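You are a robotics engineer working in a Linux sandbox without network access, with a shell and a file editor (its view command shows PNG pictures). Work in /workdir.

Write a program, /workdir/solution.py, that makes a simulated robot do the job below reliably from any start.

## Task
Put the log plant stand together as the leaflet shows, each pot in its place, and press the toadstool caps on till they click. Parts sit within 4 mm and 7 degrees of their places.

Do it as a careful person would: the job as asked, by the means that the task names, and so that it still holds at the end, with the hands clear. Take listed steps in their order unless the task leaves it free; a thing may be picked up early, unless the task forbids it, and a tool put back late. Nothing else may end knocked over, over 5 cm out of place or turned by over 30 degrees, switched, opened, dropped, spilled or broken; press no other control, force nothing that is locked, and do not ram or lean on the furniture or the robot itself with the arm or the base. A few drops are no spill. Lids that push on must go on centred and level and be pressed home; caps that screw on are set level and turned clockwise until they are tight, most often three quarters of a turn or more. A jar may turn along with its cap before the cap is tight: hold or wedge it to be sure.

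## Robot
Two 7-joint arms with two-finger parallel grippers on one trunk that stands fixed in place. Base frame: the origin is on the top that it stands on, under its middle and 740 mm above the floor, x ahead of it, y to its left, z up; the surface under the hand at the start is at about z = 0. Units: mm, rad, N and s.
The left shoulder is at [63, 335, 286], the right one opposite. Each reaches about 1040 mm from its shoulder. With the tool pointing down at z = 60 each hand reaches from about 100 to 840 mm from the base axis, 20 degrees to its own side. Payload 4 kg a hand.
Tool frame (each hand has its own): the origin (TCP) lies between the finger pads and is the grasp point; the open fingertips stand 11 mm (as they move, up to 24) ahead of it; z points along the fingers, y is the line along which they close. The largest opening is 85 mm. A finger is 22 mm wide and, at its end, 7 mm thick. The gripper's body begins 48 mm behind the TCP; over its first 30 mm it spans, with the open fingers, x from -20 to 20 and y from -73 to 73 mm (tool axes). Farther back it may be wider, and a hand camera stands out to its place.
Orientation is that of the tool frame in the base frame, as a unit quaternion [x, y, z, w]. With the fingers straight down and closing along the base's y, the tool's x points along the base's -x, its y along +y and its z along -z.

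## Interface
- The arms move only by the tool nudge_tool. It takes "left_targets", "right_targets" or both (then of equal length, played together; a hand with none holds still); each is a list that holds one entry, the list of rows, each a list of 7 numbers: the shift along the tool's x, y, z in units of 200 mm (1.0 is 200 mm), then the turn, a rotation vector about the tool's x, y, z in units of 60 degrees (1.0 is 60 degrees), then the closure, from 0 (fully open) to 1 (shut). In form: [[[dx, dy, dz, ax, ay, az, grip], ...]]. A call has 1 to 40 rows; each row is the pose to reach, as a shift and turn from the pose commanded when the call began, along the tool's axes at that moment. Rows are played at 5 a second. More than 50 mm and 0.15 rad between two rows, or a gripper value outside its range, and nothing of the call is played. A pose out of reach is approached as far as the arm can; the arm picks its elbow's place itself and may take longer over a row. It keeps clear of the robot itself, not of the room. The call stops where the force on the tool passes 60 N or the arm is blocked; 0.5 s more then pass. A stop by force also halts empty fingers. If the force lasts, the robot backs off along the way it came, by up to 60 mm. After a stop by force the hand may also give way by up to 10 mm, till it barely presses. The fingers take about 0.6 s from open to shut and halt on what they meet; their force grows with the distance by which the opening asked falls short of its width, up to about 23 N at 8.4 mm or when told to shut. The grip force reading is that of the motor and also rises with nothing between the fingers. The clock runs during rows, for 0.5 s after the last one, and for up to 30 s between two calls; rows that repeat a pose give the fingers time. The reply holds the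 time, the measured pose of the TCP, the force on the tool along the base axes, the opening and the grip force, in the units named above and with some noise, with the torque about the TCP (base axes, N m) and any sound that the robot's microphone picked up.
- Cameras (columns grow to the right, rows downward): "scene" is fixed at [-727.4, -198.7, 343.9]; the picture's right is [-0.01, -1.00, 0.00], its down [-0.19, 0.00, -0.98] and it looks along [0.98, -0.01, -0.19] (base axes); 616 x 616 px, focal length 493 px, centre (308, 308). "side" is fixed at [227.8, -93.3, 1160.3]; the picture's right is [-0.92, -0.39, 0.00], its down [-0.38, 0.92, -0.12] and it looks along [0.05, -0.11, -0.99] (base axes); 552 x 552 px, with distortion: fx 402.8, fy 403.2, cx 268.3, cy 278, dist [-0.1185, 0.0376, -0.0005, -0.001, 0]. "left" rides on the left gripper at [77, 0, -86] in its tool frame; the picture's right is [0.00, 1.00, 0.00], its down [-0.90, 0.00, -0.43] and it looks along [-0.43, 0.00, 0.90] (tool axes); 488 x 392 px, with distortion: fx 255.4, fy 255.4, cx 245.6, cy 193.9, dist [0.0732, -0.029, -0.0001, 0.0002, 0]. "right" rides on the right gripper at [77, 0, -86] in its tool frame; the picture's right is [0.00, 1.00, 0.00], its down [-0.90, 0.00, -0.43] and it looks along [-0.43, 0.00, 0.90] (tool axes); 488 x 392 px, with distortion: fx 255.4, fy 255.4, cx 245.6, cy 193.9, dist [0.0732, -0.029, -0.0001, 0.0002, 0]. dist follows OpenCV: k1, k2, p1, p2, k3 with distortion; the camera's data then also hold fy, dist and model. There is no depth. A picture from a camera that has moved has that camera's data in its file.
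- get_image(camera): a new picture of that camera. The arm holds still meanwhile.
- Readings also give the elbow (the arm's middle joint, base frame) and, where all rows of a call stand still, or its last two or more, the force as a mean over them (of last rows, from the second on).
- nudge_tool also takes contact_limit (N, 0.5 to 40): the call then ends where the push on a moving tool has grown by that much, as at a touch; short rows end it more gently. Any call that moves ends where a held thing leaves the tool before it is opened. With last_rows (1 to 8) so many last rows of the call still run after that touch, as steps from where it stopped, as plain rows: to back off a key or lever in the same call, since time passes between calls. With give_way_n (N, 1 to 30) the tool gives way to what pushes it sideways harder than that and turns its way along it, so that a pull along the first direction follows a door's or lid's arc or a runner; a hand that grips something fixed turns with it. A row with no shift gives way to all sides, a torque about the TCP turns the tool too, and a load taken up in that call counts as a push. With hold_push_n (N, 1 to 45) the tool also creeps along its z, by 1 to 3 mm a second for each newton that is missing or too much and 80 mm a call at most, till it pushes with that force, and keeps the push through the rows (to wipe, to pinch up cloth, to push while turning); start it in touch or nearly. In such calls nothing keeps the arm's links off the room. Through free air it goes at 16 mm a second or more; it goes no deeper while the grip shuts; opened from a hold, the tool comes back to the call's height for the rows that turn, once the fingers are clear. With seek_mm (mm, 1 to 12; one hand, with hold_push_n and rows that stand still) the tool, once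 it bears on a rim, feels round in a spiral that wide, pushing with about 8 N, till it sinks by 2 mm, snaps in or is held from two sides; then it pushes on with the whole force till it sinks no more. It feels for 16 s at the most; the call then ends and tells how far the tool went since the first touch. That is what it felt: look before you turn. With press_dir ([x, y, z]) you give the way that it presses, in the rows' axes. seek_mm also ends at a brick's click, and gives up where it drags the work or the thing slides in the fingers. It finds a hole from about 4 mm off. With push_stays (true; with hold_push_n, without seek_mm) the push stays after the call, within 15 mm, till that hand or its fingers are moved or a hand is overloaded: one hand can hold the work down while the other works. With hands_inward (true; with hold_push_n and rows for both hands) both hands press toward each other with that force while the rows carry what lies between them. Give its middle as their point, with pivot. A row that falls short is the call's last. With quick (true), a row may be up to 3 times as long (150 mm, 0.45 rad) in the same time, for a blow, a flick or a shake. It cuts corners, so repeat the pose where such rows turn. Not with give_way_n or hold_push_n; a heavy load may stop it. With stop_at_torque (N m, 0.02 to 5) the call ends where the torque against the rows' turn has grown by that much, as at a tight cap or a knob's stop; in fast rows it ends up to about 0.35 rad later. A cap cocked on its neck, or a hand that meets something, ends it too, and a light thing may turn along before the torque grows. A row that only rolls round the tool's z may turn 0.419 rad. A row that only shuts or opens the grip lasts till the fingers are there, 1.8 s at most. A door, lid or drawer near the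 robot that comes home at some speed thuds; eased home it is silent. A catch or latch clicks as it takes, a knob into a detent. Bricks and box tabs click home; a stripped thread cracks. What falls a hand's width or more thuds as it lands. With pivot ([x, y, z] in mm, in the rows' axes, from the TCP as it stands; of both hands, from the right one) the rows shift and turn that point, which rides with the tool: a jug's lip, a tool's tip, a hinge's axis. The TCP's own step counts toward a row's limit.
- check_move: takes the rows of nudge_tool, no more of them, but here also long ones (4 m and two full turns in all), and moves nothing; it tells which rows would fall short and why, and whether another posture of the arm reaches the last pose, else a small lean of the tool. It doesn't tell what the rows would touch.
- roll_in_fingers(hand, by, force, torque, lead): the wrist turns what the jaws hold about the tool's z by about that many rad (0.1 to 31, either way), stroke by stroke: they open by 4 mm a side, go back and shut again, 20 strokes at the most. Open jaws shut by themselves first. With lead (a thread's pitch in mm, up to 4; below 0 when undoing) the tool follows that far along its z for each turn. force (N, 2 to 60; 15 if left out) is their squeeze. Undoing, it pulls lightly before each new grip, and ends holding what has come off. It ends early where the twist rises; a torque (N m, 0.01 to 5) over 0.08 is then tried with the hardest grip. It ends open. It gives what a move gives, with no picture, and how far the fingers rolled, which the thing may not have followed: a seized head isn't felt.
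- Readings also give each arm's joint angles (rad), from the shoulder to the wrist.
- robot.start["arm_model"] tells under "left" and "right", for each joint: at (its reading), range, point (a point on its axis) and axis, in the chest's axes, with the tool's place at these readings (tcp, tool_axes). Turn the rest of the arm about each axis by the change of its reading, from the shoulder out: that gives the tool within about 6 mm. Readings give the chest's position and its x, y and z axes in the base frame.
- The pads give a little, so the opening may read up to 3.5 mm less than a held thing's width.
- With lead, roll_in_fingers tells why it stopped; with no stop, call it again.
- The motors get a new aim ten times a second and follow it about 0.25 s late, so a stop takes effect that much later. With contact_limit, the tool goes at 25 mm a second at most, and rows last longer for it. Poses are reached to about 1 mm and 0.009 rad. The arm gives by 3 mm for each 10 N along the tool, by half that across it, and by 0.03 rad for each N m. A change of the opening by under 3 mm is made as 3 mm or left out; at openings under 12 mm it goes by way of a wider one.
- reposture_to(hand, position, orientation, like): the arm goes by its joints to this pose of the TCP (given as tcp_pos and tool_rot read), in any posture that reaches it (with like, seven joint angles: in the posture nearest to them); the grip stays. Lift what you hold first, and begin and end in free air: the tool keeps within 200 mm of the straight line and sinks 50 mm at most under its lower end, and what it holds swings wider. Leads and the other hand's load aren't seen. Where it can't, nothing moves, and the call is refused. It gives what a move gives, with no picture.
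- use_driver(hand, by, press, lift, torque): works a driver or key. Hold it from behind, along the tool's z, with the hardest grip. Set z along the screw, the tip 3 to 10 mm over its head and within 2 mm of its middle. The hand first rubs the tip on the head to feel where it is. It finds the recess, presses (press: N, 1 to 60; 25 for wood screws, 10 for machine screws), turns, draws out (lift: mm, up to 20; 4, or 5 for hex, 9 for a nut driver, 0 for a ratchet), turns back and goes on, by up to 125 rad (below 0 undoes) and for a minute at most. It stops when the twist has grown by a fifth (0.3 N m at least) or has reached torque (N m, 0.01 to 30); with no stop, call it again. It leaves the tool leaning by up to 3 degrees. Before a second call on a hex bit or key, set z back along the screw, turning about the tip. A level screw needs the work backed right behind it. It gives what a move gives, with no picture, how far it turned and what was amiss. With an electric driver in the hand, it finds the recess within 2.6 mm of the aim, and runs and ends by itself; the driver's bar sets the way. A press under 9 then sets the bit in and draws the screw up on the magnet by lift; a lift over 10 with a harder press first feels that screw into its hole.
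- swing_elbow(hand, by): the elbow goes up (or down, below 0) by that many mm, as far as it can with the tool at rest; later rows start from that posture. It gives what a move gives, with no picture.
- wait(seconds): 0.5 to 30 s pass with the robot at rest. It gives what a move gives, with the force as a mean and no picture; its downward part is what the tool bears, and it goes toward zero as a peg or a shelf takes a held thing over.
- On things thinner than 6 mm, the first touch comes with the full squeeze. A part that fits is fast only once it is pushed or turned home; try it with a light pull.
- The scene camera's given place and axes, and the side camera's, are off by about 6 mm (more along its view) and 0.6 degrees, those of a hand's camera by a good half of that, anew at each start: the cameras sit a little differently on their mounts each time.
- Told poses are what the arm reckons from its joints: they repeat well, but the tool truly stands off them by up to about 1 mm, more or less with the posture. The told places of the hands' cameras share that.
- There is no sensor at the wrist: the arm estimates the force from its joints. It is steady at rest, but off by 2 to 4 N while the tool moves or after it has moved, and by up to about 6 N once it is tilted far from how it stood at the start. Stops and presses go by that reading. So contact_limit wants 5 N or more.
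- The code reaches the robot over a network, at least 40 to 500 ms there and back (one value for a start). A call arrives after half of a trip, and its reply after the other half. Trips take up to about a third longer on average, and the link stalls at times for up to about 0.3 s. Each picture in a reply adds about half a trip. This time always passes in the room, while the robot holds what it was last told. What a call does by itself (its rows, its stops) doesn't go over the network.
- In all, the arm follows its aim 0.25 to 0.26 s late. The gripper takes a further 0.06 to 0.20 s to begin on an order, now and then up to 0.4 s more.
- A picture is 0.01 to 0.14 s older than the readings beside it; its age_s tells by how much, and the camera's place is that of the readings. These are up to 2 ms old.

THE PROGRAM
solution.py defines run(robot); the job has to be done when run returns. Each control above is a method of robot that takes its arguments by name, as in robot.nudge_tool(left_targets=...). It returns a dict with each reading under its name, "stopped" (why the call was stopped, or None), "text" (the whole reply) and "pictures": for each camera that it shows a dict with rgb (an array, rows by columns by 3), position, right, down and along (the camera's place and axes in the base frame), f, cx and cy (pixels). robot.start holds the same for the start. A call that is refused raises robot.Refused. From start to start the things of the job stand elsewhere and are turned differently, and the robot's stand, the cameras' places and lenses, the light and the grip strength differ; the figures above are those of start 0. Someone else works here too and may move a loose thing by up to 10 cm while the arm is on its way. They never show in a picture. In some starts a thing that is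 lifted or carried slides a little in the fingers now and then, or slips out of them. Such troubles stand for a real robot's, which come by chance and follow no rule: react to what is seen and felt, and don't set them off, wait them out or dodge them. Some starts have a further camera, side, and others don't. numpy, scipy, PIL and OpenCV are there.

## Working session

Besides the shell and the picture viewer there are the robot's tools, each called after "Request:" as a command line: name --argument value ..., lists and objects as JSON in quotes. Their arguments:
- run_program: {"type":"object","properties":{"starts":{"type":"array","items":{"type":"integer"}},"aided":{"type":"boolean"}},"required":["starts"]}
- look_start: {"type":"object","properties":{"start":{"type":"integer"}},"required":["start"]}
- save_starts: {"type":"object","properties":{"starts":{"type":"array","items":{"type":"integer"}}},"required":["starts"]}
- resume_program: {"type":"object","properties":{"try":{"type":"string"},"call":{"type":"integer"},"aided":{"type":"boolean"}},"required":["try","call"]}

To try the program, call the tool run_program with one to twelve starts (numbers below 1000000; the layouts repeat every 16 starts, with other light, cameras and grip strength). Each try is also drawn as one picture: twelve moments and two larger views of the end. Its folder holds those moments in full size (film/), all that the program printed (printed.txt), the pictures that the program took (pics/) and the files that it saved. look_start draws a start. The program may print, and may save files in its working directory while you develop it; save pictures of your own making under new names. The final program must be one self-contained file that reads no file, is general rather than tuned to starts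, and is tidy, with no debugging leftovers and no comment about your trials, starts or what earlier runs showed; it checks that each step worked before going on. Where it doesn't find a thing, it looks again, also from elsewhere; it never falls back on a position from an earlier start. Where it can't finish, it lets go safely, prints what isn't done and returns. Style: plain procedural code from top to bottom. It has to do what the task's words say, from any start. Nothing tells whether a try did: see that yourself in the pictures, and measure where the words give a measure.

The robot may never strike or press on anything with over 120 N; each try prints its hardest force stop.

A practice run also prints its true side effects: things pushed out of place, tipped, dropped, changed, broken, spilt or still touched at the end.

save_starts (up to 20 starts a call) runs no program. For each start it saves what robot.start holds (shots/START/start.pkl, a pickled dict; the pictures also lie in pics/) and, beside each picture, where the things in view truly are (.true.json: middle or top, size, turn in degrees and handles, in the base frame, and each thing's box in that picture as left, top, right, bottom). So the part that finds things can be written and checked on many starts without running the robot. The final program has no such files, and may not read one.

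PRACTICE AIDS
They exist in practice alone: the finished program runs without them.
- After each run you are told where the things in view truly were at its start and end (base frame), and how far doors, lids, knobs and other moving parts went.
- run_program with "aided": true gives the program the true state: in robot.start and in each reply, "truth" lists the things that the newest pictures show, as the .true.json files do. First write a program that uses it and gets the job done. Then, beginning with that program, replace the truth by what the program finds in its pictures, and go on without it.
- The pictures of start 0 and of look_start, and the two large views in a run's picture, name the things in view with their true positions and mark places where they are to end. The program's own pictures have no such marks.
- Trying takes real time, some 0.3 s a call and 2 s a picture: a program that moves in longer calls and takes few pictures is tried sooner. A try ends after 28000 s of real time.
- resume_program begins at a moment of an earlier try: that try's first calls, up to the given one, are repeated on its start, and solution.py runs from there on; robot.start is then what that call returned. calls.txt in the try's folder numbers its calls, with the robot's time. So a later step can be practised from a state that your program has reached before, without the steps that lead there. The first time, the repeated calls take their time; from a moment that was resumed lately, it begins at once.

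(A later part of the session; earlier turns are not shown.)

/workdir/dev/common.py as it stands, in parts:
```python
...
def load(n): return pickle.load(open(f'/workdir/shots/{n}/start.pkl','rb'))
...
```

```bash
cd /workdir; grep -v '^$' runs/010_start0/printed.txt | head -150 | cut -c1-230; grep -h -E "Setback|CRASH|REAL|Not done|put together" runs/010_start*/printed.txt
```

```text
>> get_bearings pic 0
>> find_leaflet pic 0
  search_flat [570.4   23.93  -0.77] 0.55 cpu 3.1
>> survey pic 3
    4 repos l 7.2 [361.3, -189.7, 294.4] F [0.7, -1.6, -0.4] gap 85.3 0.1 0.01   
    6 repos l 12.3 [246.5, -38.2, 333.6] F [0.4, -2.6, 0.6] gap 85.3 0.0 0.03   
    7 repos l 14.5 [128.4, 133.3, 352.0] F [1.5, -3.1, 0.9] gap 85.3 0.3 0.07   
    8 repos l 16.5 [0.7, 113.6, 380.7] F [0.9, -2.7, -0.1] gap 85.3 0.0 0.01   
    9 repos l 18.6 [-139.4, 162.9, 380.4] F [0.9, -0.9, -0.1] gap 85.3 0.2 0.03   
    10 repos r 21.2 [480.3, -178.4, 299.2] F [-0.4, -0.6, 0.6] gap 85.3 0.1 0.01   
    11 repos r 23.8 [229.9, 104.9, 293.3] F [0.3, -0.6, 1.6] gap 85.3 0.0 0.0   
    13 repos r 26.3 [52.7, 109.2, 294.7] F [0.5, 0.5, 0.5] gap 85.3 0.0 0.01   
    15 repos r 29.1 [62.7, -67.4, 294.5] F [-0.8, 0.4, 1.1] gap 85.3 0.0 0.05   
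    17 repos r 31.5 [205.0, -170.9, 302.1] F [-1.9, 0.7, 0.9] gap 85.3 0.0 0.01   
    18 repos r 33.4 [234.5, -319.9, 294.2] F [-0.2, 0.6, 0.3] gap 85.3 0.0 0.03   
    20 repos r 36.1 [367.4, -352.7, 318.9] F [0.1, -0.5, 1.2] gap 85.3 0.1 0.05   
    21 repos r 38.1 [490.6, -486.1, 293.5] F [0.3, -0.9, 1.8] gap 85.3 0.0 0.01   
    23 repos r 41.0 [606.3, -497.2, 307.9] F [-2.2, -2.4, 0.5] gap 85.3 0.1 0.01   
    24 repos r 43.5 [681.6, -505.5, 294.1] F [-0.9, -0.9, 0.5] gap 85.3 0.1 0.01   
    26 repos r 46.0 [658.3, -315.0, 293.8] F [-1.1, -0.9, 2.7] gap 85.3 0.0 0.01   
  search_flat [570.98  23.83  -0.8 ] 0.65 cpu 1.7
  search_flat [654.66 109.63  -0.79] 158.99 cpu 0.8
  search_flat [ 331.33 -161.3    -0.76] 106.26 cpu 0.4
>> look_round pic 11
    28 repos r 53.3 [526.4, -498.8, 350.5] F [0.3, -0.8, 0.9] gap 85.3 0.1 0.0   
    29 repos r 55.6 [350.7, -574.0, 379.9] F [0.6, -2.0, 1.6] gap 85.3 0.1 0.03   
    30 repos l 57.5 [8.3, 146.9, 382.1] F [0.5, -3.1, -0.1] gap 85.3 0.1 0.01   
    31 repos l 59.3 [129.5, 191.9, 382.0] F [1.2, -3.3, 0.0] gap 85.3 0.1 0.04   
    32 repos l 61.5 [224.7, -7.8, 320.4] F [-0.1, -3.0, 1.4] gap 85.3 0.0 0.0   
    33 repos l 63.7 [351.9, -167.9, 213.9] F [-0.7, -1.0, -0.7] gap 85.3 0.1 0.01   
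    35 repos l 66.8 [352.2, -157.0, 214.5] F [-0.8, -0.8, -1.1] gap 85.3 0.0 0.0   
    37 repos l 69.8 [343.7, -154.9, 214.1] F [0.7, -2.1, 1.0] gap 85.3 0.0 0.02   
    38 repos l 72.4 [335.1, -152.2, 214.1] F [-0.3, -1.8, 1.7] gap 85.3 0.1 0.03   
    39 repos l 74.9 [325.9, -149.0, 214.0] F [0.8, -1.8, 1.4] gap 85.3 0.1 0.01   
    40 repos l 77.5 [316.6, -146.0, 213.9] F [0.4, -0.8, 0.4] gap 85.3 0.2 0.02   
>> look_round pic 14
    42 repos l 80.5 [192.5, -145.1, 277.3] F [0.1, -0.9, -0.1] gap 85.3 0.1 0.01   
    43 repos l 83.7 [82.5, -108.7, 334.6] F [0.7, -2.8, 0.7] gap 85.3 0.0 0.05   
    44 repos l 86.2 [-6.2, -44.5, 380.6] F [1.5, -1.3, 0.0] gap 85.3 0.2 0.02   
    45 repos r 88.7 [396.0, -481.5, 321.6] F [1.0, -1.8, 3.0] gap 85.3 0.1 0.05   
    46 repos r 91.2 [406.6, -377.8, 273.2] F [-1.1, -1.8, 1.5] gap 85.3 0.1 0.04   
    47 repos r 93.7 [384.1, -274.6, 236.9] F [-0.1, -0.1, 1.1] gap 85.3 0.2 0.03   
    48 repos r 96.3 [329.0, -182.8, 213.8] F [0.2, -1.1, 0.5] gap 85.3 0.0 0.03   
    50 repos r 99.5 [332.6, -174.6, 212.1] F [-1.5, 0.0, 0.6] gap 85.3 0.0 0.01   
    51 repos r 102.2 [340.4, -164.6, 212.7] F [-2.4, -1.9, 1.2] gap 85.3 0.1 0.0   
    52 repos r 104.8 [350.7, -152.7, 213.9] F [-0.5, -0.4, 1.9] gap 85.3 0.2 0.01   
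    54 repos r 108.1 [340.2, -160.8, 214.5] F [-1.2, 0.2, 0.0] gap 85.3 0.0 0.01   
    55 repos r 110.7 [332.2, -167.5, 213.7] F [-1.4, 0.8, 1.2] gap 85.3 0.0 0.02   
    56 repos r 113.4 [324.6, -173.2, 214.5] F [-0.4, -0.5, 1.4] gap 85.3 0.1 0.0   
    57 repos r 116.0 [318.9, -178.5, 214.3] F [-0.4, -1.8, 1.5] gap 85.3 0.0 0.04   
  slab [ 327.97 -155.49   -0.79] err [-0.  -0.5  0. ] n [131   0   0  35 127  22   0  11 144 144 144 130 144 144] sh [0.86 0.   0.   1.   0.9  1.   0.   1.   0.9  0.97 0.99 0.95 0.99 0.98] cpu 0.6 
    strains [0.4 0.  0.  1.1 0.8 0.7 0.  0.1 0.7 0.3 1.2 0.6 0.6 0.8] mounts [[-1.5, -0.9, -8.2, 0.8, 0.8, -1.2], [1.8, 3.8, 2.2, 2.6, -0.4, 0.2]]
  candidates 14 cpu 3.3 
      tall log mid [343.  26.  59.] tilt 0 e1.52 c0.66 s2.7 err [-0.7  0.3 -0.5] tilt 0 
      medium log mid [ -7. 142.  42.] tilt 0 e1.40 c0.76 s3.0 err [-0.6 -0.4 -0. ] tilt 0 
      cap mid [200.  -1.  10.] tilt 0 e1.45 c0.69 s3.0 err [-1.3 -0.2  0. ] tilt 0 
      cap mid [278.  52.  10.] tilt 0 e1.45 c0.64 s2.6 err [-0.4 -0.4  0. ] tilt 0 
      saucer mid [ 404. -348.   11.] tilt 0 e1.21 c0.86 s3.0 err [ 0.1 -0.3  0. ] tilt 0 
      saucer mid [ 352. -474.   11.] tilt 0 e1.20 c0.86 s2.4 err [-0.3 -0.3  0. ] tilt 0 
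      saucer mid [ 294. -330.   11.] tilt 0 e1.16 c0.88 s2.4 err [-0.7 -0.2  0. ] tilt 0 
      short log mid [113. 183.  25.] tilt 0 e1.13 c0.51 s2.9 err [-0.4 -0.9 -0.5] tilt 0 
      medium log mid [343.  26.  42.] tilt 0 e1.12 c0.42 s3.0 err [ 349.2 -115.5   -0. ] tilt 0 
      short log mid [ -7. 142.  25.] tilt 0 e0.96 c0.54 s3.0 err [-120.5  -41.7   -0.5] tilt 0 
      stalk mid [455. -57.  22.] tilt 0 e0.75 c0.70 s2.0 err [-1.5 -0.3 -0. ] tilt 0 
      stalk mid [455. -57.  22.] tilt 0 e0.74 c0.69 s3.0 err [-1.4 -0.1 -0. ] tilt 0 
      stalk mid [455. -57.  22.] tilt 0 e0.74 c0.69 s3.0 err [-1.3  0.1 -0. ] tilt 0 
      orange pot mid [ 537. -198.   25.] tilt 0 e0.95 c0.41 s2.8 err [ 0.3 -0.  -0. ] tilt 0 
      blue pot mid [ 498. -297.   25.] tilt 0 e0.95 c0.34 s2.8 err [-0.5 -0.4 -0. ] tilt 0 
      short log mid [343.  26.  25.] tilt 0 e0.88 c0.37 s3.0 err [ 230.3 -157.6   -0.5] tilt 0 
      stalk mid [284. 130.  22.] tilt 0 e0.61 c0.58 s3.0 err [-1.  -0.7 -0. ] tilt 0
  FOUND missing [] hunches []
>> look_round pic 17
    59 repos r 123.8 [439.6, -330.0, 379.8] F [-0.7, -1.6, 0.5] gap 85.3 0.0 0.06   
    60 repos l 126.3 [103.8, -111.5, 296.9] F [0.2, -0.6, 0.0] gap 85.3 0.1 0.05   
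    61 repos l 128.6 [216.3, -132.5, 196.1] F [0.3, -1.6, 1.4] gap 85.3 0.0 0.01   
    62 repos l 131.1 [310.5, -110.7, 85.1] F [0.7, -1.8, 0.8] gap 85.3 0.0 0.03   
    64 repos l 134.2 [290.3, -125.9, 84.6] F [1.5, -0.1, 0.2] gap 85.3 0.1 0.05   
    66 repos r 136.8 [416.9, -460.4, 379.9] F [-2.3, 0.4, -0.4] gap 85.3 0.1 0.06   
    67 repos l 139.6 [304.3, -129.2, 97.8] F [-0.3, -1.4, 1.1] gap 85.3 0.0 0.01   
    68 repos l 142.3 [308.6, -141.2, 121.3] F [-0.2, -1.7, 0.1] gap 85.3 0.1 0.04   
    69 repos l 144.9 [320.7, -203.2, 84.7] F [0.3, -0.2, 1.7] gap 85.3 0.1 0.01   
>> look_round pic 20
    71 repos l 147.7 [132.3, -172.8, 258.5] F [0.3, -1.2, -0.1] gap 85.3 0.1 0.02   
    72 repos l 150.0 [-5.7, -44.7, 380.7] F [0.6, -2.2, 1.0] gap 85.3 0.0 0.01   
    73 repos r 152.5 [445.7, -352.8, 216.2] F [0.9, -1.2, 2.7] gap 85.3 0.0 0.05   
    74 repos r 154.8 [349.0, -198.4, 83.8] F [1.2, -0.9, 1.6] gap 85.3 0.0 0.03   
    76 repos r 157.9 [363.7, -178.2, 84.1] F [-1.6, 0.6, 1.5] gap 85.3 0.1 0.01   
    77 repos r 160.4 [375.5, -158.4, 84.1] F [1.2, -0.5, 1.9] gap 85.3 0.1 0.01   
    79 repos r 163.7 [348.4, -160.8, 82.3] F [-1.5, -1.2, 2.8] gap 85.3 0.0 0.02   
    80 repos r 166.5 [324.7, -165.4, 81.1] F [-0.6, -0.5, 0.6] gap 85.3 0.1 0.03   
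    81 repos r 169.3 [303.3, -171.4, 82.2] F [2.1, -1.9, 0.1] gap 85.3 0.0 0.03   
    82 repos r 172.2 [284.9, -176.5, 84.0] F [0.1, -2.3, 1.5] gap 85.3 0.1 0.02   
  slab [ 328.06 -155.42   -0.79] err [ 0.1 -0.4 -0. ] n [131   0   0  35 127  22   0  11 144 144 144 130 144 144  93  94  98  92  91  90] sh [0.87 0.   0.   1.   0.83 1.   0.   1.   0.91 0.95 0.99 0.95 0.99 0.97 1.   0.99 0.96 0.9
    strains [0.4 0.  0.  1.2 1.  0.9 0.  0.2 0.8 0.4 0.8 0.6 1.  0.8 1.5 0.6 1.1 0.8 0.4 1.2] mounts [[-0.9, -0.8, -8.2, 0.8, 0.4, -1.4], [1.1, 2.9, 2.0, 1.7, 0.2, 0.6]]
>> fetch 0 ('stalk', 'left', 27) pic 23
  plan_grips 1589 cpu 0.5
    84 nudge l 176.5 [-5.7, -44.7, 380.7] F [0.4, -2.3, 1.0] gap 39.7 0.1    
    85 repos r 179.1 [423.4, -234.6, 210.7] F [-1.4, 0.4, 1.5] gap 85.3 0.0 0.07   
    86 repos r 181.8 [440.1, -331.1, 380.1] F [1.4, -1.3, -1.1] gap 85.3 0.1 0.02   
    87 repos l 184.7 [70.4, -94.8, 340.2] F [0.6, -1.4, 0.6] gap 39.7 0.1 0.06   
    88 repos l 187.6 [159.5, -124.9, 291.6] F [-0.3, -1.7, 0.2] gap 39.7 0.0 0.04   
    89 repos l 190.4 [257.4, -130.5, 236.9] F [-0.3, -1.7, 1.5] gap 39.7 0.1 0.02   
    90 repos l 193.3 [357.7, -108.0, 177.7] F [0.3, -1.6, 0.3] gap 39.7 0.1 0.01   
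    91 repos l 196.3 [455.1, -57.6, 117.7] F [-0.2, -1.5, -1.0] gap 39.7 0.1 0.01   
  way 1589 ('left', 'tilt', 0, 'cost', 2.9, 'lift', 90) cpu 0.1
    fit 2 moved [0.5 0.9 0. ] stalk mid [455. -56.  22.] tilt 0 e0.68 c0.82 s1.0 err [-1.   0.6 -0. ] tilt 0
    93 nudge l 197.8 [454.6, -56.4, 80.5] F [0.5, -1.7, 1.0] gap 39.7 0.1    
    fit 2 moved [ 0.1 -0.1  0. ] stalk mid [455. -57.  22.] tilt 0 e0.66 c0.88 s1.0 err [-0.9  0.5 -0. ] tilt 0
    95 nudge l 201.3 [454.6, -56.4, 27.4] F [-0.3, -0.8, 1.1] gap 39.7 0.1  {'contact_limit': 10}  
    fit 2 moved [-0.8 -0.1  0. ] stalk mid [454. -57.  22.] tilt 0 e0.57 c0.85 s1.0 err [-1.7  0.4 -0. ] tilt 0
    97 nudge l 203.2 [454.6, -56.4, 28.0] F [-0.2, -0.9, 1.1] gap 21.3 22.5    
    fit 2 moved [0.  0.5 0. ] stalk mid [454. -56.  22.] tilt 0 e0.46 c0.80 s1.0 err [-0.6 -0.1 -0. ] tilt 0
    99 nudge l 205.9 [454.9, -57.0, 116.9] F [-0.5, -0.8, -0.1] gap 21.3 22.2    
>> seat 0 left pic 27
    100 repos l 207.8 [248.8, -113.0, 145.1] F [-0.1, 0.6, -0.4] gap 21.3 22.7 0.02   
  way 476 ('left', 'tilt', 0, 'cost', 1.6, 'lift', 90) cpu 0.0
    fit 1 moved [ 0.   0.  -0.3] stalk mid [ 249. -113.  139.] tilt 0 e0.54 c0.70 s1.0 err [-1.2  0.3 -0.2] tilt 0
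    fit 3 moved [ 2.4  0.6 -3.1] stalk mid [ 251. -112.  136.] tilt 1 e0.59 c0.74 s1.0 err [ 1.1  1.  -3. ] tilt 0
  slab [ 327.89 -154.86   -0.79] err [-0.1  0.1 -0.2] n [88] sh [0.97] cpu 0.0
    102 nudge l 210.3 [249.4, -112.5, 85.3] F [0.2, -1.4, 1.0] gap 21.3 22.6    
    fit 1 moved [0.  0.  0.2] stalk mid [ 249. -112.   79.] tilt 0 e0.66 c0.70 s1.0 err [-0.6  0.8 -0.8] tilt 0
    fit 3 moved [ 2.3  0.6 -2.8] stalk mid [ 252. -112.   76.] tilt 2 e0.69 c0.72 s1.0 err [ 1.7  1.5 -3.8] tilt 0
  slab [ 328.14 -154.87   -0.79] err [ 0.1  0.1 -0.1] n [90] sh [0.97] cpu 0.0
    104 nudge l 211.9 [249.5, -112.3, 85.5] F [0.3, -1.5, 1.0] gap 21.3 22.7    
    105 nudge l 214.2 [249.5, -112.4, 64.6] F [0.8, -1.5, 1.2] gap 21.3 22.3  {'contact_limit': 6} ["stopped in row 8 (left hand): the force on the tool changed by as much as was asked; the commanded pose now lies on the row's lin
    106 nudge l 216.7 [249.7, -112.1, 55.0] F [-0.3, 2.9, 12.5] gap 21.3 23.1  {'contact_limit': 14}  
    fit 1 moved [ 0.   0.  -0.1] stalk mid [ 250. -112.   49.] tilt 0 e0.54 c0.72 s1.0 err [-0.3  0.3 -0.2] tilt 0
    fit 3 moved [ 2.2  0.6 -2.4] stalk mid [ 252. -111.   46.] tilt 0 e0.55 c0.77 s1.0 err [ 1.9  0.8 -2.5] tilt 0
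    108 nudge l 219.0 [249.7, -112.0, 54.9] F [1.7, -0.9, 1.7] gap 39.2 0.1    
    109 nudge l 220.4 [249.8, -112.5, 145.6] F [-0.7, -0.9, 0.0] gap 39.2 0.1    
  slab [ 328.6  -154.16   -0.79] err [ 0.6  0.8 -0.3] n [97] sh [0.96] cpu 0.0
    fit 2 moved [-0.4 -0.2  0. ] stalk mid [ 250. -111.   49.] tilt 0 e0.87 c0.81 s1.0 err [-0.2  0.7  0. ] tilt 0
    fit 5 moved [ 0.8  0.1 -2.6] stalk mid [ 251. -111.   46.] tilt 1 e0.86 c0.83 s1.0 err [ 1.   0.9 -2.6] tilt 0
  is_seated True stalk mid [ 250. -111.   49.] tilt 0 err [0.2 0.8 0. ] tilt 0
>> fetch 1 ('stalk', 'right', 27) pic 31
  plan_grips 1474 cpu 0.5
    111 repos l 223.6 [319.9, -0.7, 168.3] F [0.6, -2.6, -0.2] gap 39.2 0.0 0.01   
    112 repos l 225.7 [344.6, 102.9, 201.1] F [1.7, -1.5, -0.3] gap 39.2 0.1 0.04   
    113 repos l 228.0 [288.6, 132.0, 119.8] F [0.2, -0.8, 1.9] gap 39.2 0.1 0.02   
  way 1474 ('left', 'tilt', 15, 'cost', 4.3, 'lift', 90) cpu 0.1
    fit 2 moved [-0.3  1.2  0. ] stalk mid [284. 131.  22.] tilt 0 e0.60 c0.67 s1.0 err [-1.3  0.5 -0. ] tilt 0
    115 nudge l 229.5 [288.1, 132.2, 79.7] F [-0.6, -0.7, 1.2] gap 39.2 0.1    
    fit 2 moved [ 0.  -0.3  0. ] stalk mid [284. 131.  22.] tilt 0 e0.70 c0.72 s1.0 err [-1.3  0.2 -0. ] tilt 0
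    117 nudge l 233.1 [288.4, 132.2, 29.2] F [0.4, -0.8, 1.3] gap 39.2 0.0  {'contact_limit': 10}  
    fit 2 moved [-0.1  0.2  0. ] stalk mid [284. 131.  22.] tilt 0 e0.83 c0.73 s1.0 err [-1.4  0.5 -0. ] tilt 0
    119 nudge l 234.8 [288.5, 132.1, 29.4] F [0.3, -0.8, 1.3] gap 21.9 22.9    
    fit 2 moved [-0.2  0.5  0. ] stalk mid [284. 131.  22.] tilt 0 e0.70 c0.63 s1.0 err [-1.4  0.3 -0. ] tilt 0
    121 nudge l 236.8 [288.6, 132.1, 119.0] F [-0.6, -2.5, -0.1] gap 21.9 23.2    
>> seat 1 left pic 35
    122 repos l 239.8 [342.4, 33.9, 191.5] F [-0.9, -2.2, -1.0] gap 21.9 22.5 0.06   
Setback: the medium log doesn't seem to sit on its seat
The plant stand is put together.
REAL 796 CPU 40 pics 144
The plant stand is put together.
REAL 748 CPU 34 pics 132
```

View /workdir/runs/010_start0/film.png

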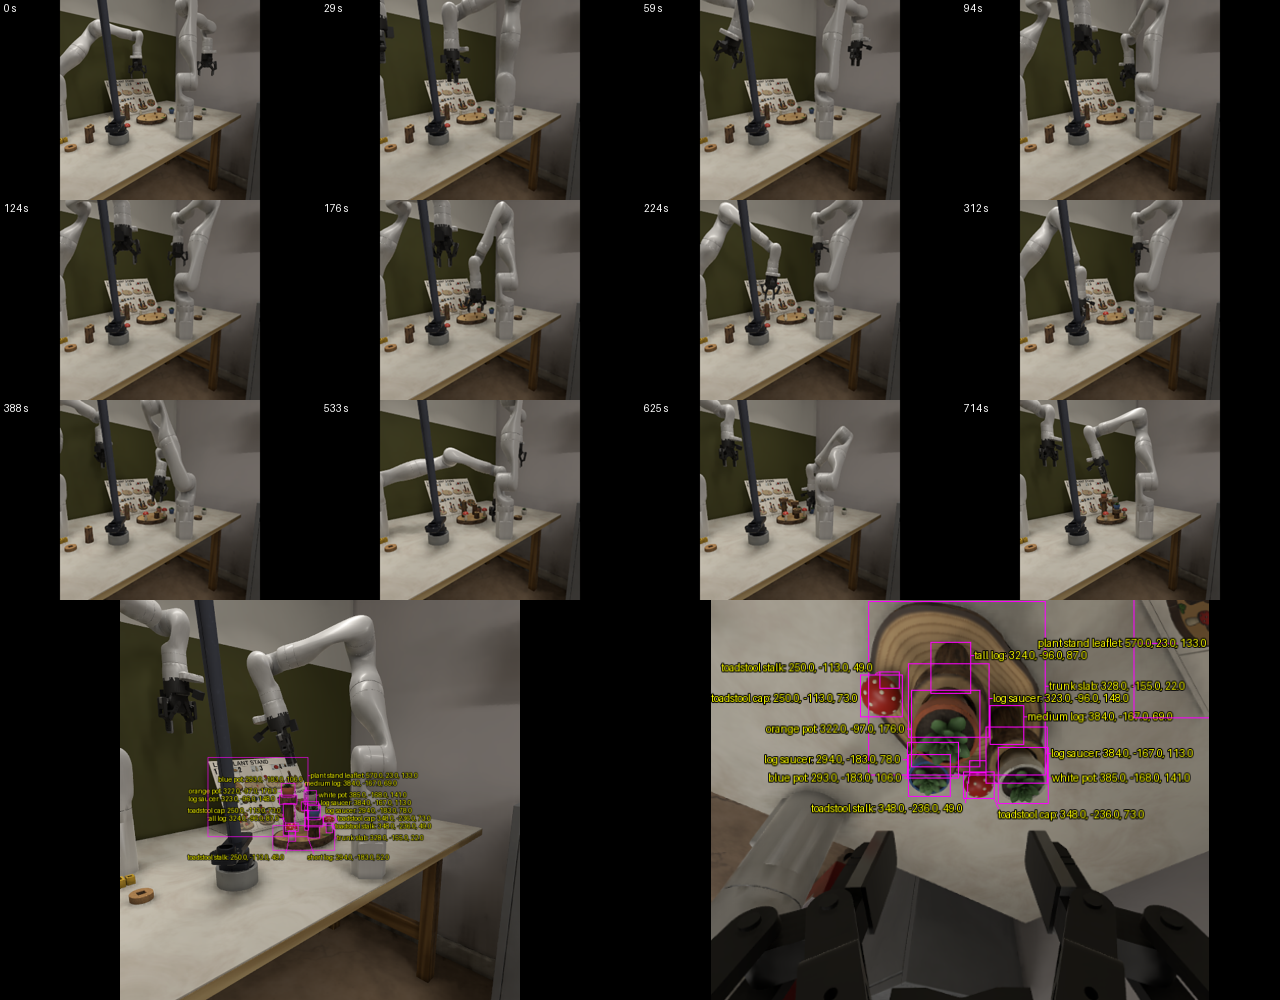

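```bash
cd /workdir && grep -v '^$' runs/010_start1/printed.txt | awk '/>> seat 2/,/>> fetch 4/' | grep -v repos | cut -c1-260; echo ======; grep -B14 -A3 "Setback" runs/010_start0/printed.txt | cut -c1-200; grep -h -o "\[\"stopped in.*" runs/010_start0/printed.txt | head -1; ls -la --time-style=full-iso runs/010_start0 runs/010_start1 | cut -c24-
```

```text
>> seat 2 left pic 43
  way 563 ('left', 'tilt', 0, 'cost', 1.2, 'lift', 90) cpu 0.0
    fit 1 moved [0.  0.  0.2] cap mid [ 297. -106.  163.] tilt 0 e1.15 c0.60 s1.0 err [-0.2  0.7  0.1] tilt 0
    fit 3 moved [ 0.3  0.5 -0.8] cap mid [ 297. -106.  162.] tilt 4 e1.14 c0.62 s1.0 err [ 0.1  1.1 -0.9] tilt 0
  slab [ 321.97 -192.56   -1.57] err [-0.  -0.6  0.1] n [88] sh [0.99] cpu 0.0
    141 nudge l 274.2 [296.6, -107.1, 110.2] F [-0.7, 0.3, 2.6] gap 38.4 43.9    
    fit 1 moved [0.  0.  0.1] cap mid [ 296. -107.   95.] tilt 0 e1.11 c0.59 s1.0 err [-0.6 -0.   0.5] tilt 0
    fit 3 moved [ 0.2  0.3 -0.7] cap mid [ 297. -107.   95.] tilt 3 e1.09 c0.60 s1.0 err [-0.4  0.3 -0.3] tilt 0
  slab [ 322.18 -192.37   -1.57] err [ 0.2 -0.4 -0. ] n [55] sh [1.] cpu 0.0
    143 nudge l 275.9 [296.6, -107.0, 110.1] F [-0.2, 0.3, 2.4] gap 38.4 43.4    
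    144 nudge l 278.3 [296.9, -106.9, 89.2] F [-0.2, -0.2, 2.4] gap 38.4 43.4  {'contact_limit': 6} ["stopped in row 7 (left hand): the force on the tool changed by as much as was asked; the commanded pose now lies on the row's line, as far along as the tool g
    145 nudge l 280.2 [297.0, -107.0, 89.2] F [-0.7, 0.0, 2.1] gap 38.4 43.6  {'contact_limit': 10} ["stopped in row 4 (left hand): the force on the tool changed by as much as was asked; the commanded pose now lies on the row's line, as far along as the tool g
    fit 1 moved [ 0.   0.  -0.1] cap mid [ 297. -107.   74.] tilt 0 e1.14 c0.60 s1.0 err [-0.2  0.1  0.3] tilt 0
    fit 3 moved [-0.1 -0.1 -0.2] cap mid [ 297. -107.   74.] tilt 3 e1.18 c0.60 s1.0 err [-0.3  0.   0.3] tilt 0
    147 nudge l 282.4 [297.0, -107.0, 89.1] F [-0.4, -0.6, 1.0] gap 56.1 0.1    
    148 nudge l 284.0 [296.7, -107.6, 178.4] F [0.1, -0.4, -0.3] gap 56.1 0.2    
  slab [ 322.73 -192.71   -1.57] err [ 0.7 -0.7  0.3] n [87] sh [0.99] cpu 0.0
    fit 2 moved [0.2 0.3 0. ] cap mid [ 297. -107.   73.] tilt 0 e1.19 c0.64 s1.0 err [ 0.   0.2 -1. ] tilt 0
    fit 5 moved [0.  0.3 0.1] cap mid [ 297. -107.   73.] tilt 3 e1.21 c0.65 s1.0 err [-0.2  0.1 -0.9] tilt 0
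  is_seated True cap mid [ 297. -107.   73.] tilt 0 err [-0.2 -0.1 -1. ] tilt 0
>> press pic 47
    150 nudge l 286.6 [296.7, -107.6, 177.9] F [0.1, -0.4, -0.2] gap 0.0 35.2    
  way 1030 ('left', 'tilt', 0, 'cost', 1.7, 'lift', 90) cpu 0.0
    152 nudge l 289.3 [296.7, -107.2, 132.0] F [-1.6, 0.4, 2.5] gap 0.0 35.1    
  slab [ 322.79 -192.31   -1.57] err [ 0.8 -0.3  0.1] n [69] sh [1.] cpu 0.0
    fit 2 moved [-0.1  0.3  0. ] cap mid [ 297. -106.   73.] tilt 0 e1.16 c0.64 s0.8 err [ 0.1  0.7 -1. ] tilt 0
    fit 5 moved [ 0.3 -0.2  1.7] cap mid [ 297. -107.   75.] tilt 5 e1.19 c0.66 s0.8 err [0.4 0.2 0.7] tilt 0
  is_seated True cap mid [ 297. -107.   73.] tilt 0 err [ 0.2  0.3 -1. ] tilt 0
    154 nudge l 291.1 [296.5, -106.9, 115.0] F [1.1, -0.3, 0.1] gap 0.0 35.3    
    155 nudge l 293.5 [297.2, -107.2, 108.0] F [1.0, -1.4, 2.1] gap 0.0 34.1  {'contact_limit': 10} ['heard: snap', "stopped in row 6 (left hand): the force on the tool changed by as much as was asked; the commanded pose now lies on the row's line, as far alon
    156 nudge l 295.1 [297.2, -106.6, 197.6] F [-1.1, -1.3, 0.7] gap 0.0 35.2    
>> fetch 3 ('cap', 'right', 63) pic 48
  plan_grips 1027 cpu 0.5
    157 nudge l 297.1 [297.0, -106.4, 196.8] F [-1.1, -1.3, 0.6] gap 56.4 0.0    
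  way 1027 ('left', 'tilt', 15, 'cost', 4.1, 'lift', 90) cpu 0.0
    fit 2 moved [0.8 0.7 0. ] cap mid [288. 206.  10.] tilt 0 e1.36 c0.59 s1.0 err [1.2 0.  0. ] tilt 0
    162 nudge l 308.1 [291.4, 204.1, 55.6] F [-0.7, 0.2, 0.7] gap 56.4 0.1    
    fit 2 moved [-0.3 -0.7  0. ] cap mid [288. 205.  10.] tilt 0 e1.31 c0.62 s1.0 err [ 0.9 -0.6  0. ] tilt 0
    164 nudge l 310.8 [291.2, 203.5, 26.4] F [-0.4, 0.9, 0.6] gap 56.4 0.1  {'contact_limit': 10}  
    fit 2 moved [-0.2  0.3  0. ] cap mid [288. 206.  10.] tilt 0 e1.21 c0.65 s1.0 err [ 0.7 -0.4  0. ] tilt 0
    166 nudge l 313.3 [291.5, 203.4, 26.6] F [-0.3, -0.3, 0.0] gap 38.4 43.5    
    fit 2 moved [0.4 0.4 0. ] cap mid [288. 206.  10.] tilt 0 e0.96 c0.63 s1.0 err [1.1 0.1 0. ] tilt 0
    168 nudge l 315.4 [291.4, 203.0, 117.2] F [0.3, 0.2, -0.8] gap 38.4 43.9    
>> seat 3 left pic 52
  way 304 ('left', 'tilt', 15, 'cost', 1.2, 'lift', 90) cpu 0.0
    fit 1 moved [ 0.   0.  -0.2] cap mid [ 279. -263.  163.] tilt 0 e0.77 c0.48 s1.0 err [-1.1  0.2  0. ] tilt 0
    fit 3 moved [-0.2 -0.4 -2.1] cap mid [ 279. -263.  161.] tilt 10 e0.79 c0.53 s1.0 err [-1.3 -0.2 -1.9] tilt 0
  slab [ 321.68 -192.5    -1.57] err [-0.3 -0.5 -0.1] n [76] sh [0.84] cpu 0.0
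    173 nudge l 326.9 [280.4, -259.5, 112.6] F [1.1, -2.3, 1.3] gap 38.4 44.0    
    fit 1 moved [ 0.   0.  -0.1] cap mid [ 278. -263.   96.] tilt 0 e0.72 c0.50 s1.0 err [-0.2  0.1  0.7] tilt 0
    fit 3 moved [ 0.2  0.4 -3.1] cap mid [ 278. -262.   93.] tilt 5 e0.71 c0.55 s1.0 err [ 0.1  0.5 -2.3] tilt 0
  slab [ 322.26 -192.32   -1.57] err [ 0.3 -0.3  0.1] n [26] sh [1.] cpu 0.0
    175 nudge l 328.7 [281.6, -259.3, 111.7] F [-0.4, -1.3, 1.1] gap 38.4 43.6    
    176 nudge l 331.0 [281.2, -259.9, 96.5] F [0.8, -0.8, 2.1] gap 38.4 43.5  {'contact_limit': 6} ["stopped in row 7 (left hand): the force on the tool changed by as much as was asked; the commanded pose now lies on the row's line, as far along as the tool go
    177 nudge l 332.9 [281.2, -259.9, 96.4] F [0.3, 0.6, 2.7] gap 38.4 43.2  {'contact_limit': 10} ["stopped in row 5 (left hand): the force on the tool changed by as much as was asked; the commanded pose now lies on the row's line, as far along as the tool go
    fit 1 moved [ 0.  0. -2.] cap mid [ 279. -263.   78.] tilt 0 e0.65 c0.57 s1.0 err [-0.4  0.7 -2.5] tilt 0
    fit 3 moved [ 0.3  0.5 -4.3] cap mid [ 279. -263.   75.] tilt 4 e0.69 c0.60 s1.0 err [-0.1  1.2 -4.8] tilt 0
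    179 nudge l 337.4 [282.0, -258.1, 89.9] F [-1.4, -0.4, 2.3] gap 38.4 43.6  {'hold_push_n': 10, 'seek_mm': 4} ['the left tool went since the first touch: [0.7, 2.0, -6.1]', 'heard: snap', 'stopped in row 11 (left hand): it sank and bears again, or is held f
    fit 1 moved [0.  0.  0.4] cap mid [ 279. -262.   71.] tilt 0 e0.69 c0.53 s1.0 err [-0.8  0.4 -1.5] tilt 0
    fit 3 moved [ 0.1  0.2 -1.4] cap mid [ 279. -261.   70.] tilt 5 e0.71 c0.57 s1.0 err [-0.6  0.7 -3.3] tilt 0
    181 nudge l 339.6 [282.0, -258.3, 89.9] F [-1.0, -0.6, 1.4] gap 56.1 0.0    
    182 nudge l 341.1 [281.5, -258.1, 179.6] F [0.2, -0.9, 0.3] gap 56.1 0.0    
  slab [ 321.74 -192.74   -1.57] err [-0.3 -0.7 -0. ] n [68] sh [0.82] cpu 0.0
    fit 2 moved [0.5 0.5 0. ] cap mid [ 278. -263.   73.] tilt 0 e1.08 c0.63 s1.0 err [-0.6 -0.5  0. ] tilt 0
    fit 5 moved [ 1.4  0.4 -2.2] cap mid [ 279. -263.   71.] tilt 6 e1.10 c0.68 s1.0 err [ 0.3 -0.6 -2.2] tilt 0
  is_seated True cap mid [ 278. -263.   73.] tilt 0 err [-1.1 -1.   0. ] tilt 0
>> fetch 4 ('short log', 'short', 27) pic 57
======
    fit 1 moved [ 0.   0.  -0.2] medium log mid [ 384. -168.   99.] tilt 0 e0.91 c0.80 s1.0 err [-0.2 -0.2 -0. ] tilt 0
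    fit 3 moved [ 0.   0.1 -0.9] medium log mid [ 384. -168.   98.] tilt 1 e0.96 c0.80 s1.0 err [-0.2 -0.1 -0.7] tilt 0
  slab [ 327.98 -154.95   -0.78] err [-0.   0.   0.6] n [79] sh [1.] cpu 0.0
    245 nudge r 411.3 [382.3, -170.7, 128.2] F [-1.2, -1.2, 0.7] gap 34.0 23.0    
    246 nudge r 414.0 [382.3, -171.2, 97.7] F [-1.8, -1.9, 1.3] gap 34.0 22.5  {'contact_limit': 6} ["stopped in row 9 (right hand): the force on the tool changed by as much as was asked; the commande
    247 nudge r 415.4 [382.4, -171.3, 97.7] F [-4.3, -4.4, 11.4] gap 34.0 22.8  {'contact_limit': 14}  
    fit 1 moved [0.  0.  0.2] medium log mid [ 384. -167.   69.] tilt 0 e0.88 c0.80 s1.0 err [-0.1 -0.4  0.1] tilt 0
    fit 3 moved [0.1 0.5 0.6] medium log mid [ 384. -167.   69.] tilt 0 e0.97 c0.79 s1.0 err [-0.   0.1  0.5] tilt 0
    249 nudge r 417.8 [382.4, -171.3, 97.7] F [-1.1, -1.8, 1.3] gap 52.9 0.0    
    250 nudge r 419.2 [382.1, -171.3, 187.4] F [1.1, -1.4, -2.0] gap 52.9 0.0    
  slab [ 327.57 -154.82   -0.78] err [-0.4  0.2  0.1] n [95] sh [1.] cpu 0.0
    fit 2 moved [-0.7  0.3  0. ] medium log mid [ 383. -167.   69.] tilt 0 e0.89 c0.94 s1.0 err [-1.4  0.2  0. ] tilt 0
    fit 5 moved [-1.1 -6.1  0.4] medium log mid [ 382. -173.   69.] tilt 10 e1.21 c0.96 s1.0 err [-1.7 -6.3  0.4] tilt 0
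  is_seated False medium log mid [ 383. -167.   69.] tilt 0 err [-0.7 -0.1  0. ] tilt 0
Setback: the medium log doesn't seem to sit on its seat
>> recover pic 74
    252 wait r 422.6 [382.2, -171.4, 187.3] F [1.1, -1.4, -1.4] gap 52.9 0.1  {'seconds': 2}  
>> take_stock pic 74
["stopped in row 8 (left hand): the force on the tool changed by as much as was asked; the commanded pose now lies on the row's line, as far along as the tool got"] STOP stopped in row 8 (left hand): the force on the tool changed by as much as was asked; the commanded pose now lies on the row's line, as far along as the tool got


nt     4096 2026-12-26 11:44:30.921377335 +0000 .
nt     4096 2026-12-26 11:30:44.609342483 +0000 ..
nt    10310 1970-01-01 00:00:00.000000000 +0000 calls.txt
nt     4096 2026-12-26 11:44:30.873377333 +0000 film
nt   980373 1970-01-01 00:00:00.000000000 +0000 film.png
nt 84225405 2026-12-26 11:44:01.117376078 +0000 log.pkl
nt    12288 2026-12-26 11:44:00.258819880 +0000 pics
nt    68432 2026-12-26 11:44:01.117376078 +0000 printed.txt
nt    84004 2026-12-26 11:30:44.616193192 +0000 solution.py



nt     4096 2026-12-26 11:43:48.781375558 +0000 .
nt     4096 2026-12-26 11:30:44.609342483 +0000 ..
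nt     9282 1970-01-01 00:00:00.000000000 +0000 calls.txt
nt     4096 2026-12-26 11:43:48.749375556 +0000 film
nt  1092813 1970-01-01 00:00:00.000000000 +0000 film.png
nt 77246845 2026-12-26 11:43:12.749374038 +0000 log.pkl
nt    12288 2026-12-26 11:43:11.921891536 +0000 pics
nt    62486 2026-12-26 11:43:12.749374038 +0000 printed.txt
nt    84004 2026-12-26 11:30:44.246907808 +0000 solution.py
```

```bash
cd /workdir && python - <<'EOF'
import pickle
for r in ('010_start1','010_start0'):
    L=pickle.load(open(f'runs/{r}/log.pkl','rb')); last={}
    for i,e in enumerate(L):
        for t in e['truth'] or []:
            if 'cap' in t['name'] and 55<t['foot_top_z'][0]<70:
                k=round(t['centre'][1]/50); v={a:b for a,b in t.items() if a not in('box','name')}
                if last.get(k)!=(t['centre'],t['foot_top_z']): print(r,i,e['tag'],v)
                last[k]=(t['centre'],t['foot_top_z'])
print(L[50]['read'].keys())
EOF
grep -v '^$' runs/010_start0/printed.txt | grep -A12 ">> press" | grep nudge | cut -c1-150; grep -E "is_seated|fit 5|fit 2" runs/010_start1/printed.txt | tail -15
```

```text
010_start1 45 seat {'centre': [297.0, -107.0, 74.0], 'size': [39.0, 37.0, 20.0], 'yaw': 68.0, 'tilt': 0, 'foot_top_z': [64.0, 84.0]}
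010_start1 54 seat {'centre': [279.0, -264.0, 80.0], 'size': [39.0, 37.0, 20.0], 'yaw': -92.0, 'tilt': 0, 'foot_top_z': [69.0, 90.0]}
010_start1 55 seat {'centre': [280.0, -262.0, 73.0], 'size': [39.0, 37.0, 20.0], 'yaw': -92.0, 'tilt': 0, 'foot_top_z': [63.0, 83.0]}
010_start1 56 seat {'centre': [279.0, -262.0, 73.0], 'size': [39.0, 37.0, 20.0], 'yaw': -92.0, 'tilt': 0, 'foot_top_z': [63.0, 83.0]}
010_start0 45 seat {'centre': [251.0, -113.0, 79.0], 'size': [39.0, 37.0, 20.0], 'yaw': -153.0, 'tilt': 0, 'foot_top_z': [69.0, 89.0]}
010_start0 46 seat {'centre': [250.0, -113.0, 74.0], 'size': [39.0, 37.0, 20.0], 'yaw': -154.0, 'tilt': 1, 'foot_top_z': [64.0, 85.0]}
010_start0 47 seat {'centre': [250.0, -113.0, 74.0], 'size': [39.0, 37.0, 20.0], 'yaw': -154.0, 'tilt': 0, 'foot_top_z': [64.0, 84.0]}
010_start0 49 fetch {'centre': [250.0, -113.0, 73.0], 'size': [39.0, 37.0, 20.0], 'yaw': -154.0, 'tilt': 0, 'foot_top_z': [63.0, 83.0]}
010_start0 55 seat {'centre': [348.0, -236.0, 74.0], 'size': [39.0, 37.0, 20.0], 'yaw': 40.0, 'tilt': 1, 'foot_top_z': [64.0, 84.0]}
010_start0 58 fetch {'centre': [348.0, -236.0, 73.0], 'size': [39.0, 37.0, 20.0], 'yaw': 40.0, 'tilt': 0, 'foot_top_z': [63.0, 83.0]}
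dict_keys(['stopped', 'text', 'time_s', 'left_tcp_pos', 'left_tool_rot', 'left_ft_force', 'left_wrist_torque', 'left_finger_gap', 'left_finger_force', 'left_joint angles', 'left_elbow', 'right_tcp_pos', 'right_tool_rot', 'right_ft_force', 'right_wrist_torque', 'right_finger_gap', 'right_finger_force', 'right_joint angles', 'right_elbow', "left joints allow a turn about the tool's z of", 'chest position', 'chest axes'])
    159 nudge l 291.4 [250.0, -113.7, 176.4] F [0.1, -0.8, 0.1] gap 0.0 17.9    
    161 nudge l 293.8 [250.9, -112.7, 132.0] F [-1.1, -0.9, 0.5] gap 0.0 17.5    
    163 nudge l 295.5 [249.5, -112.7, 114.8] F [-0.7, -0.9, -0.5] gap 0.0 17.4    
    164 nudge l 297.5 [250.1, -113.5, 107.9] F [-0.9, -0.5, 7.5] gap 0.0 13.1  {'contact_limit': 10}  
    165 nudge l 298.5 [250.5, -114.0, 107.8] F [-1.5, 1.0, 13.1] gap 0.0 13.5    
    166 nudge l 299.5 [250.7, -114.0, 107.7] F [-1.9, 1.9, 16.7] gap 0.0 13.1    
    194 nudge l 339.2 [348.0, -234.9, 176.8] F [-1.0, -0.8, -0.2] gap 0.0 17.7    
    196 nudge l 341.6 [347.6, -235.4, 131.4] F [0.3, -1.8, 1.9] gap 0.0 18.0    
    198 nudge l 343.1 [347.9, -236.6, 115.5] F [0.6, -1.4, 0.9] gap 0.0 18.2    
    199 nudge l 345.1 [348.3, -236.6, 107.9] F [-0.2, 0.0, 7.0] gap 0.0 12.9  {'contact_limit': 10}  
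    200 nudge l 346.1 [348.3, -236.6, 107.8] F [-0.8, 0.4, 10.9] gap 0.0 12.9    
    201 nudge l 347.1 [348.2, -236.8, 107.8] F [-0.6, 1.1, 13.8] gap 0.0 13.2    
    fit 2 moved [-0.4 -0.6  0. ] cap mid [ 297. -107.   73.] tilt 0 e1.10 c0.64 s1.0 err [ 0.1 -0.1 -1. ] tilt 0
    fit 5 moved [ 0.4 -1.1 -2.8] cap mid [ 298. -108.   70.] tilt 3 e1.08 c0.67 s1.0 err [ 0.9 -0.6 -3.8] tilt 0
  is_seated True cap mid [ 298. -107.   73.] tilt 0 err [ 0.6  0.5 -1. ] tilt 0
    fit 2 moved [ 1.1 -0.   0. ] cap mid [ 280. -262.   73.] tilt 0 e1.29 c0.53 s1.9 err [ 0.7 -0.5  0. ] tilt 0
    fit 5 moved [ 1.4 -0.2 -0.4] cap mid [ 280. -263.   73.] tilt 3 e1.28 c0.55 s1.9 err [ 1.  -0.6 -0.4] tilt 0
  is_seated True cap mid [ 279. -262.   73.] tilt 0 err [-0.4 -0.4  0. ] tilt 0
    fit 2 moved [ 0.2 -1.6  0. ] blue pot mid [ 279. -189.  106.] tilt 0 e0.78 c0.05 s2.8 err [-0.3 -0.1  0. ] tilt 0
    fit 5 moved [ 0.4 -0.9  0.7] blue pot mid [ 279. -188.  107.] tilt 4 e0.80 c0.05 s2.8 err [-0.   0.6  0.7] tilt 0
  is_seated True blue pot mid [ 279. -188.  106.] tilt 0 err [-0.5  1.5  0. ] tilt 0
    fit 2 moved [0.7 0.1 0. ] white pot mid [ 354. -241.  141.] tilt 0 e0.76 c0.04 s3.0 err [0.8 0.5 0. ] tilt 0
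    fit 5 moved [ 0.8 -0.  -0.3] white pot mid [ 354. -241.  141.] tilt 1 e0.78 c0.03 s3.0 err [ 1.   0.3 -0.3] tilt 0
  is_seated True white pot mid [ 353. -241.  141.] tilt 0 err [0.1 0.4 0. ] tilt 0
    fit 2 moved [-0.1  0.   0. ] orange pot mid [ 361. -147.  176.] tilt 0 e0.81 c0.38 s3.0 err [ 0.9 -0.3  0. ] tilt 0
    fit 5 moved [ 0.   0.  -0.1] orange pot mid [ 361. -147.  176.] tilt 1 e0.82 c0.38 s3.0 err [ 1.  -0.3 -0.1] tilt 0
  is_seated True orange pot mid [ 361. -147.  176.] tilt 0 err [ 1.  -0.4  0. ] tilt 0
```

```bash
cd /workdir && ls -la --time-style=full-iso runs/009_*/solution.py runs/009_*/log.pkl runs/008_*/solution.py | cut -c30-; grep -c "heard: snap" runs/01*/printed.txt; grep -h -o "heard: [a-z ,]*" runs/*/printed.txt | sort | uniq -c; free -m; nproc
```

```text
3478 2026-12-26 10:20:38.149525255 +0000 runs/008_start2/solution.py
3478 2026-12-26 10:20:38.770944779 +0000 runs/008_start3/solution.py
3478 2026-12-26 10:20:39.345389900 +0000 runs/008_start4/solution.py
9937 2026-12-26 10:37:25.001207528 +0000 runs/009_start0/log.pkl
5579 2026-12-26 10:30:54.942756019 +0000 runs/009_start0/solution.py
5109 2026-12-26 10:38:01.397209064 +0000 runs/009_start1/log.pkl
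5579 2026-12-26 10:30:33.075896539 +0000 runs/009_start1/solution.py
3286 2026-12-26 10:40:03.617214219 +0000 runs/009_start5/log.pkl
5579 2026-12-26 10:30:55.913245944 +0000 runs/009_start5/solution.py
8723 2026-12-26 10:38:23.813210009 +0000 runs/009_start6/log.pkl
5579 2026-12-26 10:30:33.408896347 +0000 runs/009_start6/solution.py
6797 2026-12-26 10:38:20.777209881 +0000 runs/009_start7/log.pkl
5579 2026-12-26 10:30:33.243097009 +0000 runs/009_start7/solution.py
3517 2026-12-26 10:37:40.645208188 +0000 runs/009_start8/log.pkl
5579 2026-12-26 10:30:33.579650579 +0000 runs/009_start8/solution.py
runs/010_start0/printed.txt:2
runs/010_start1/printed.txt:2
     21 heard: snap
      1 heard: thud
               total        used        free      shared  buff/cache   available
Mem:            3984         350        3471          13         388        3634
Swap:              0           0           0
2
```

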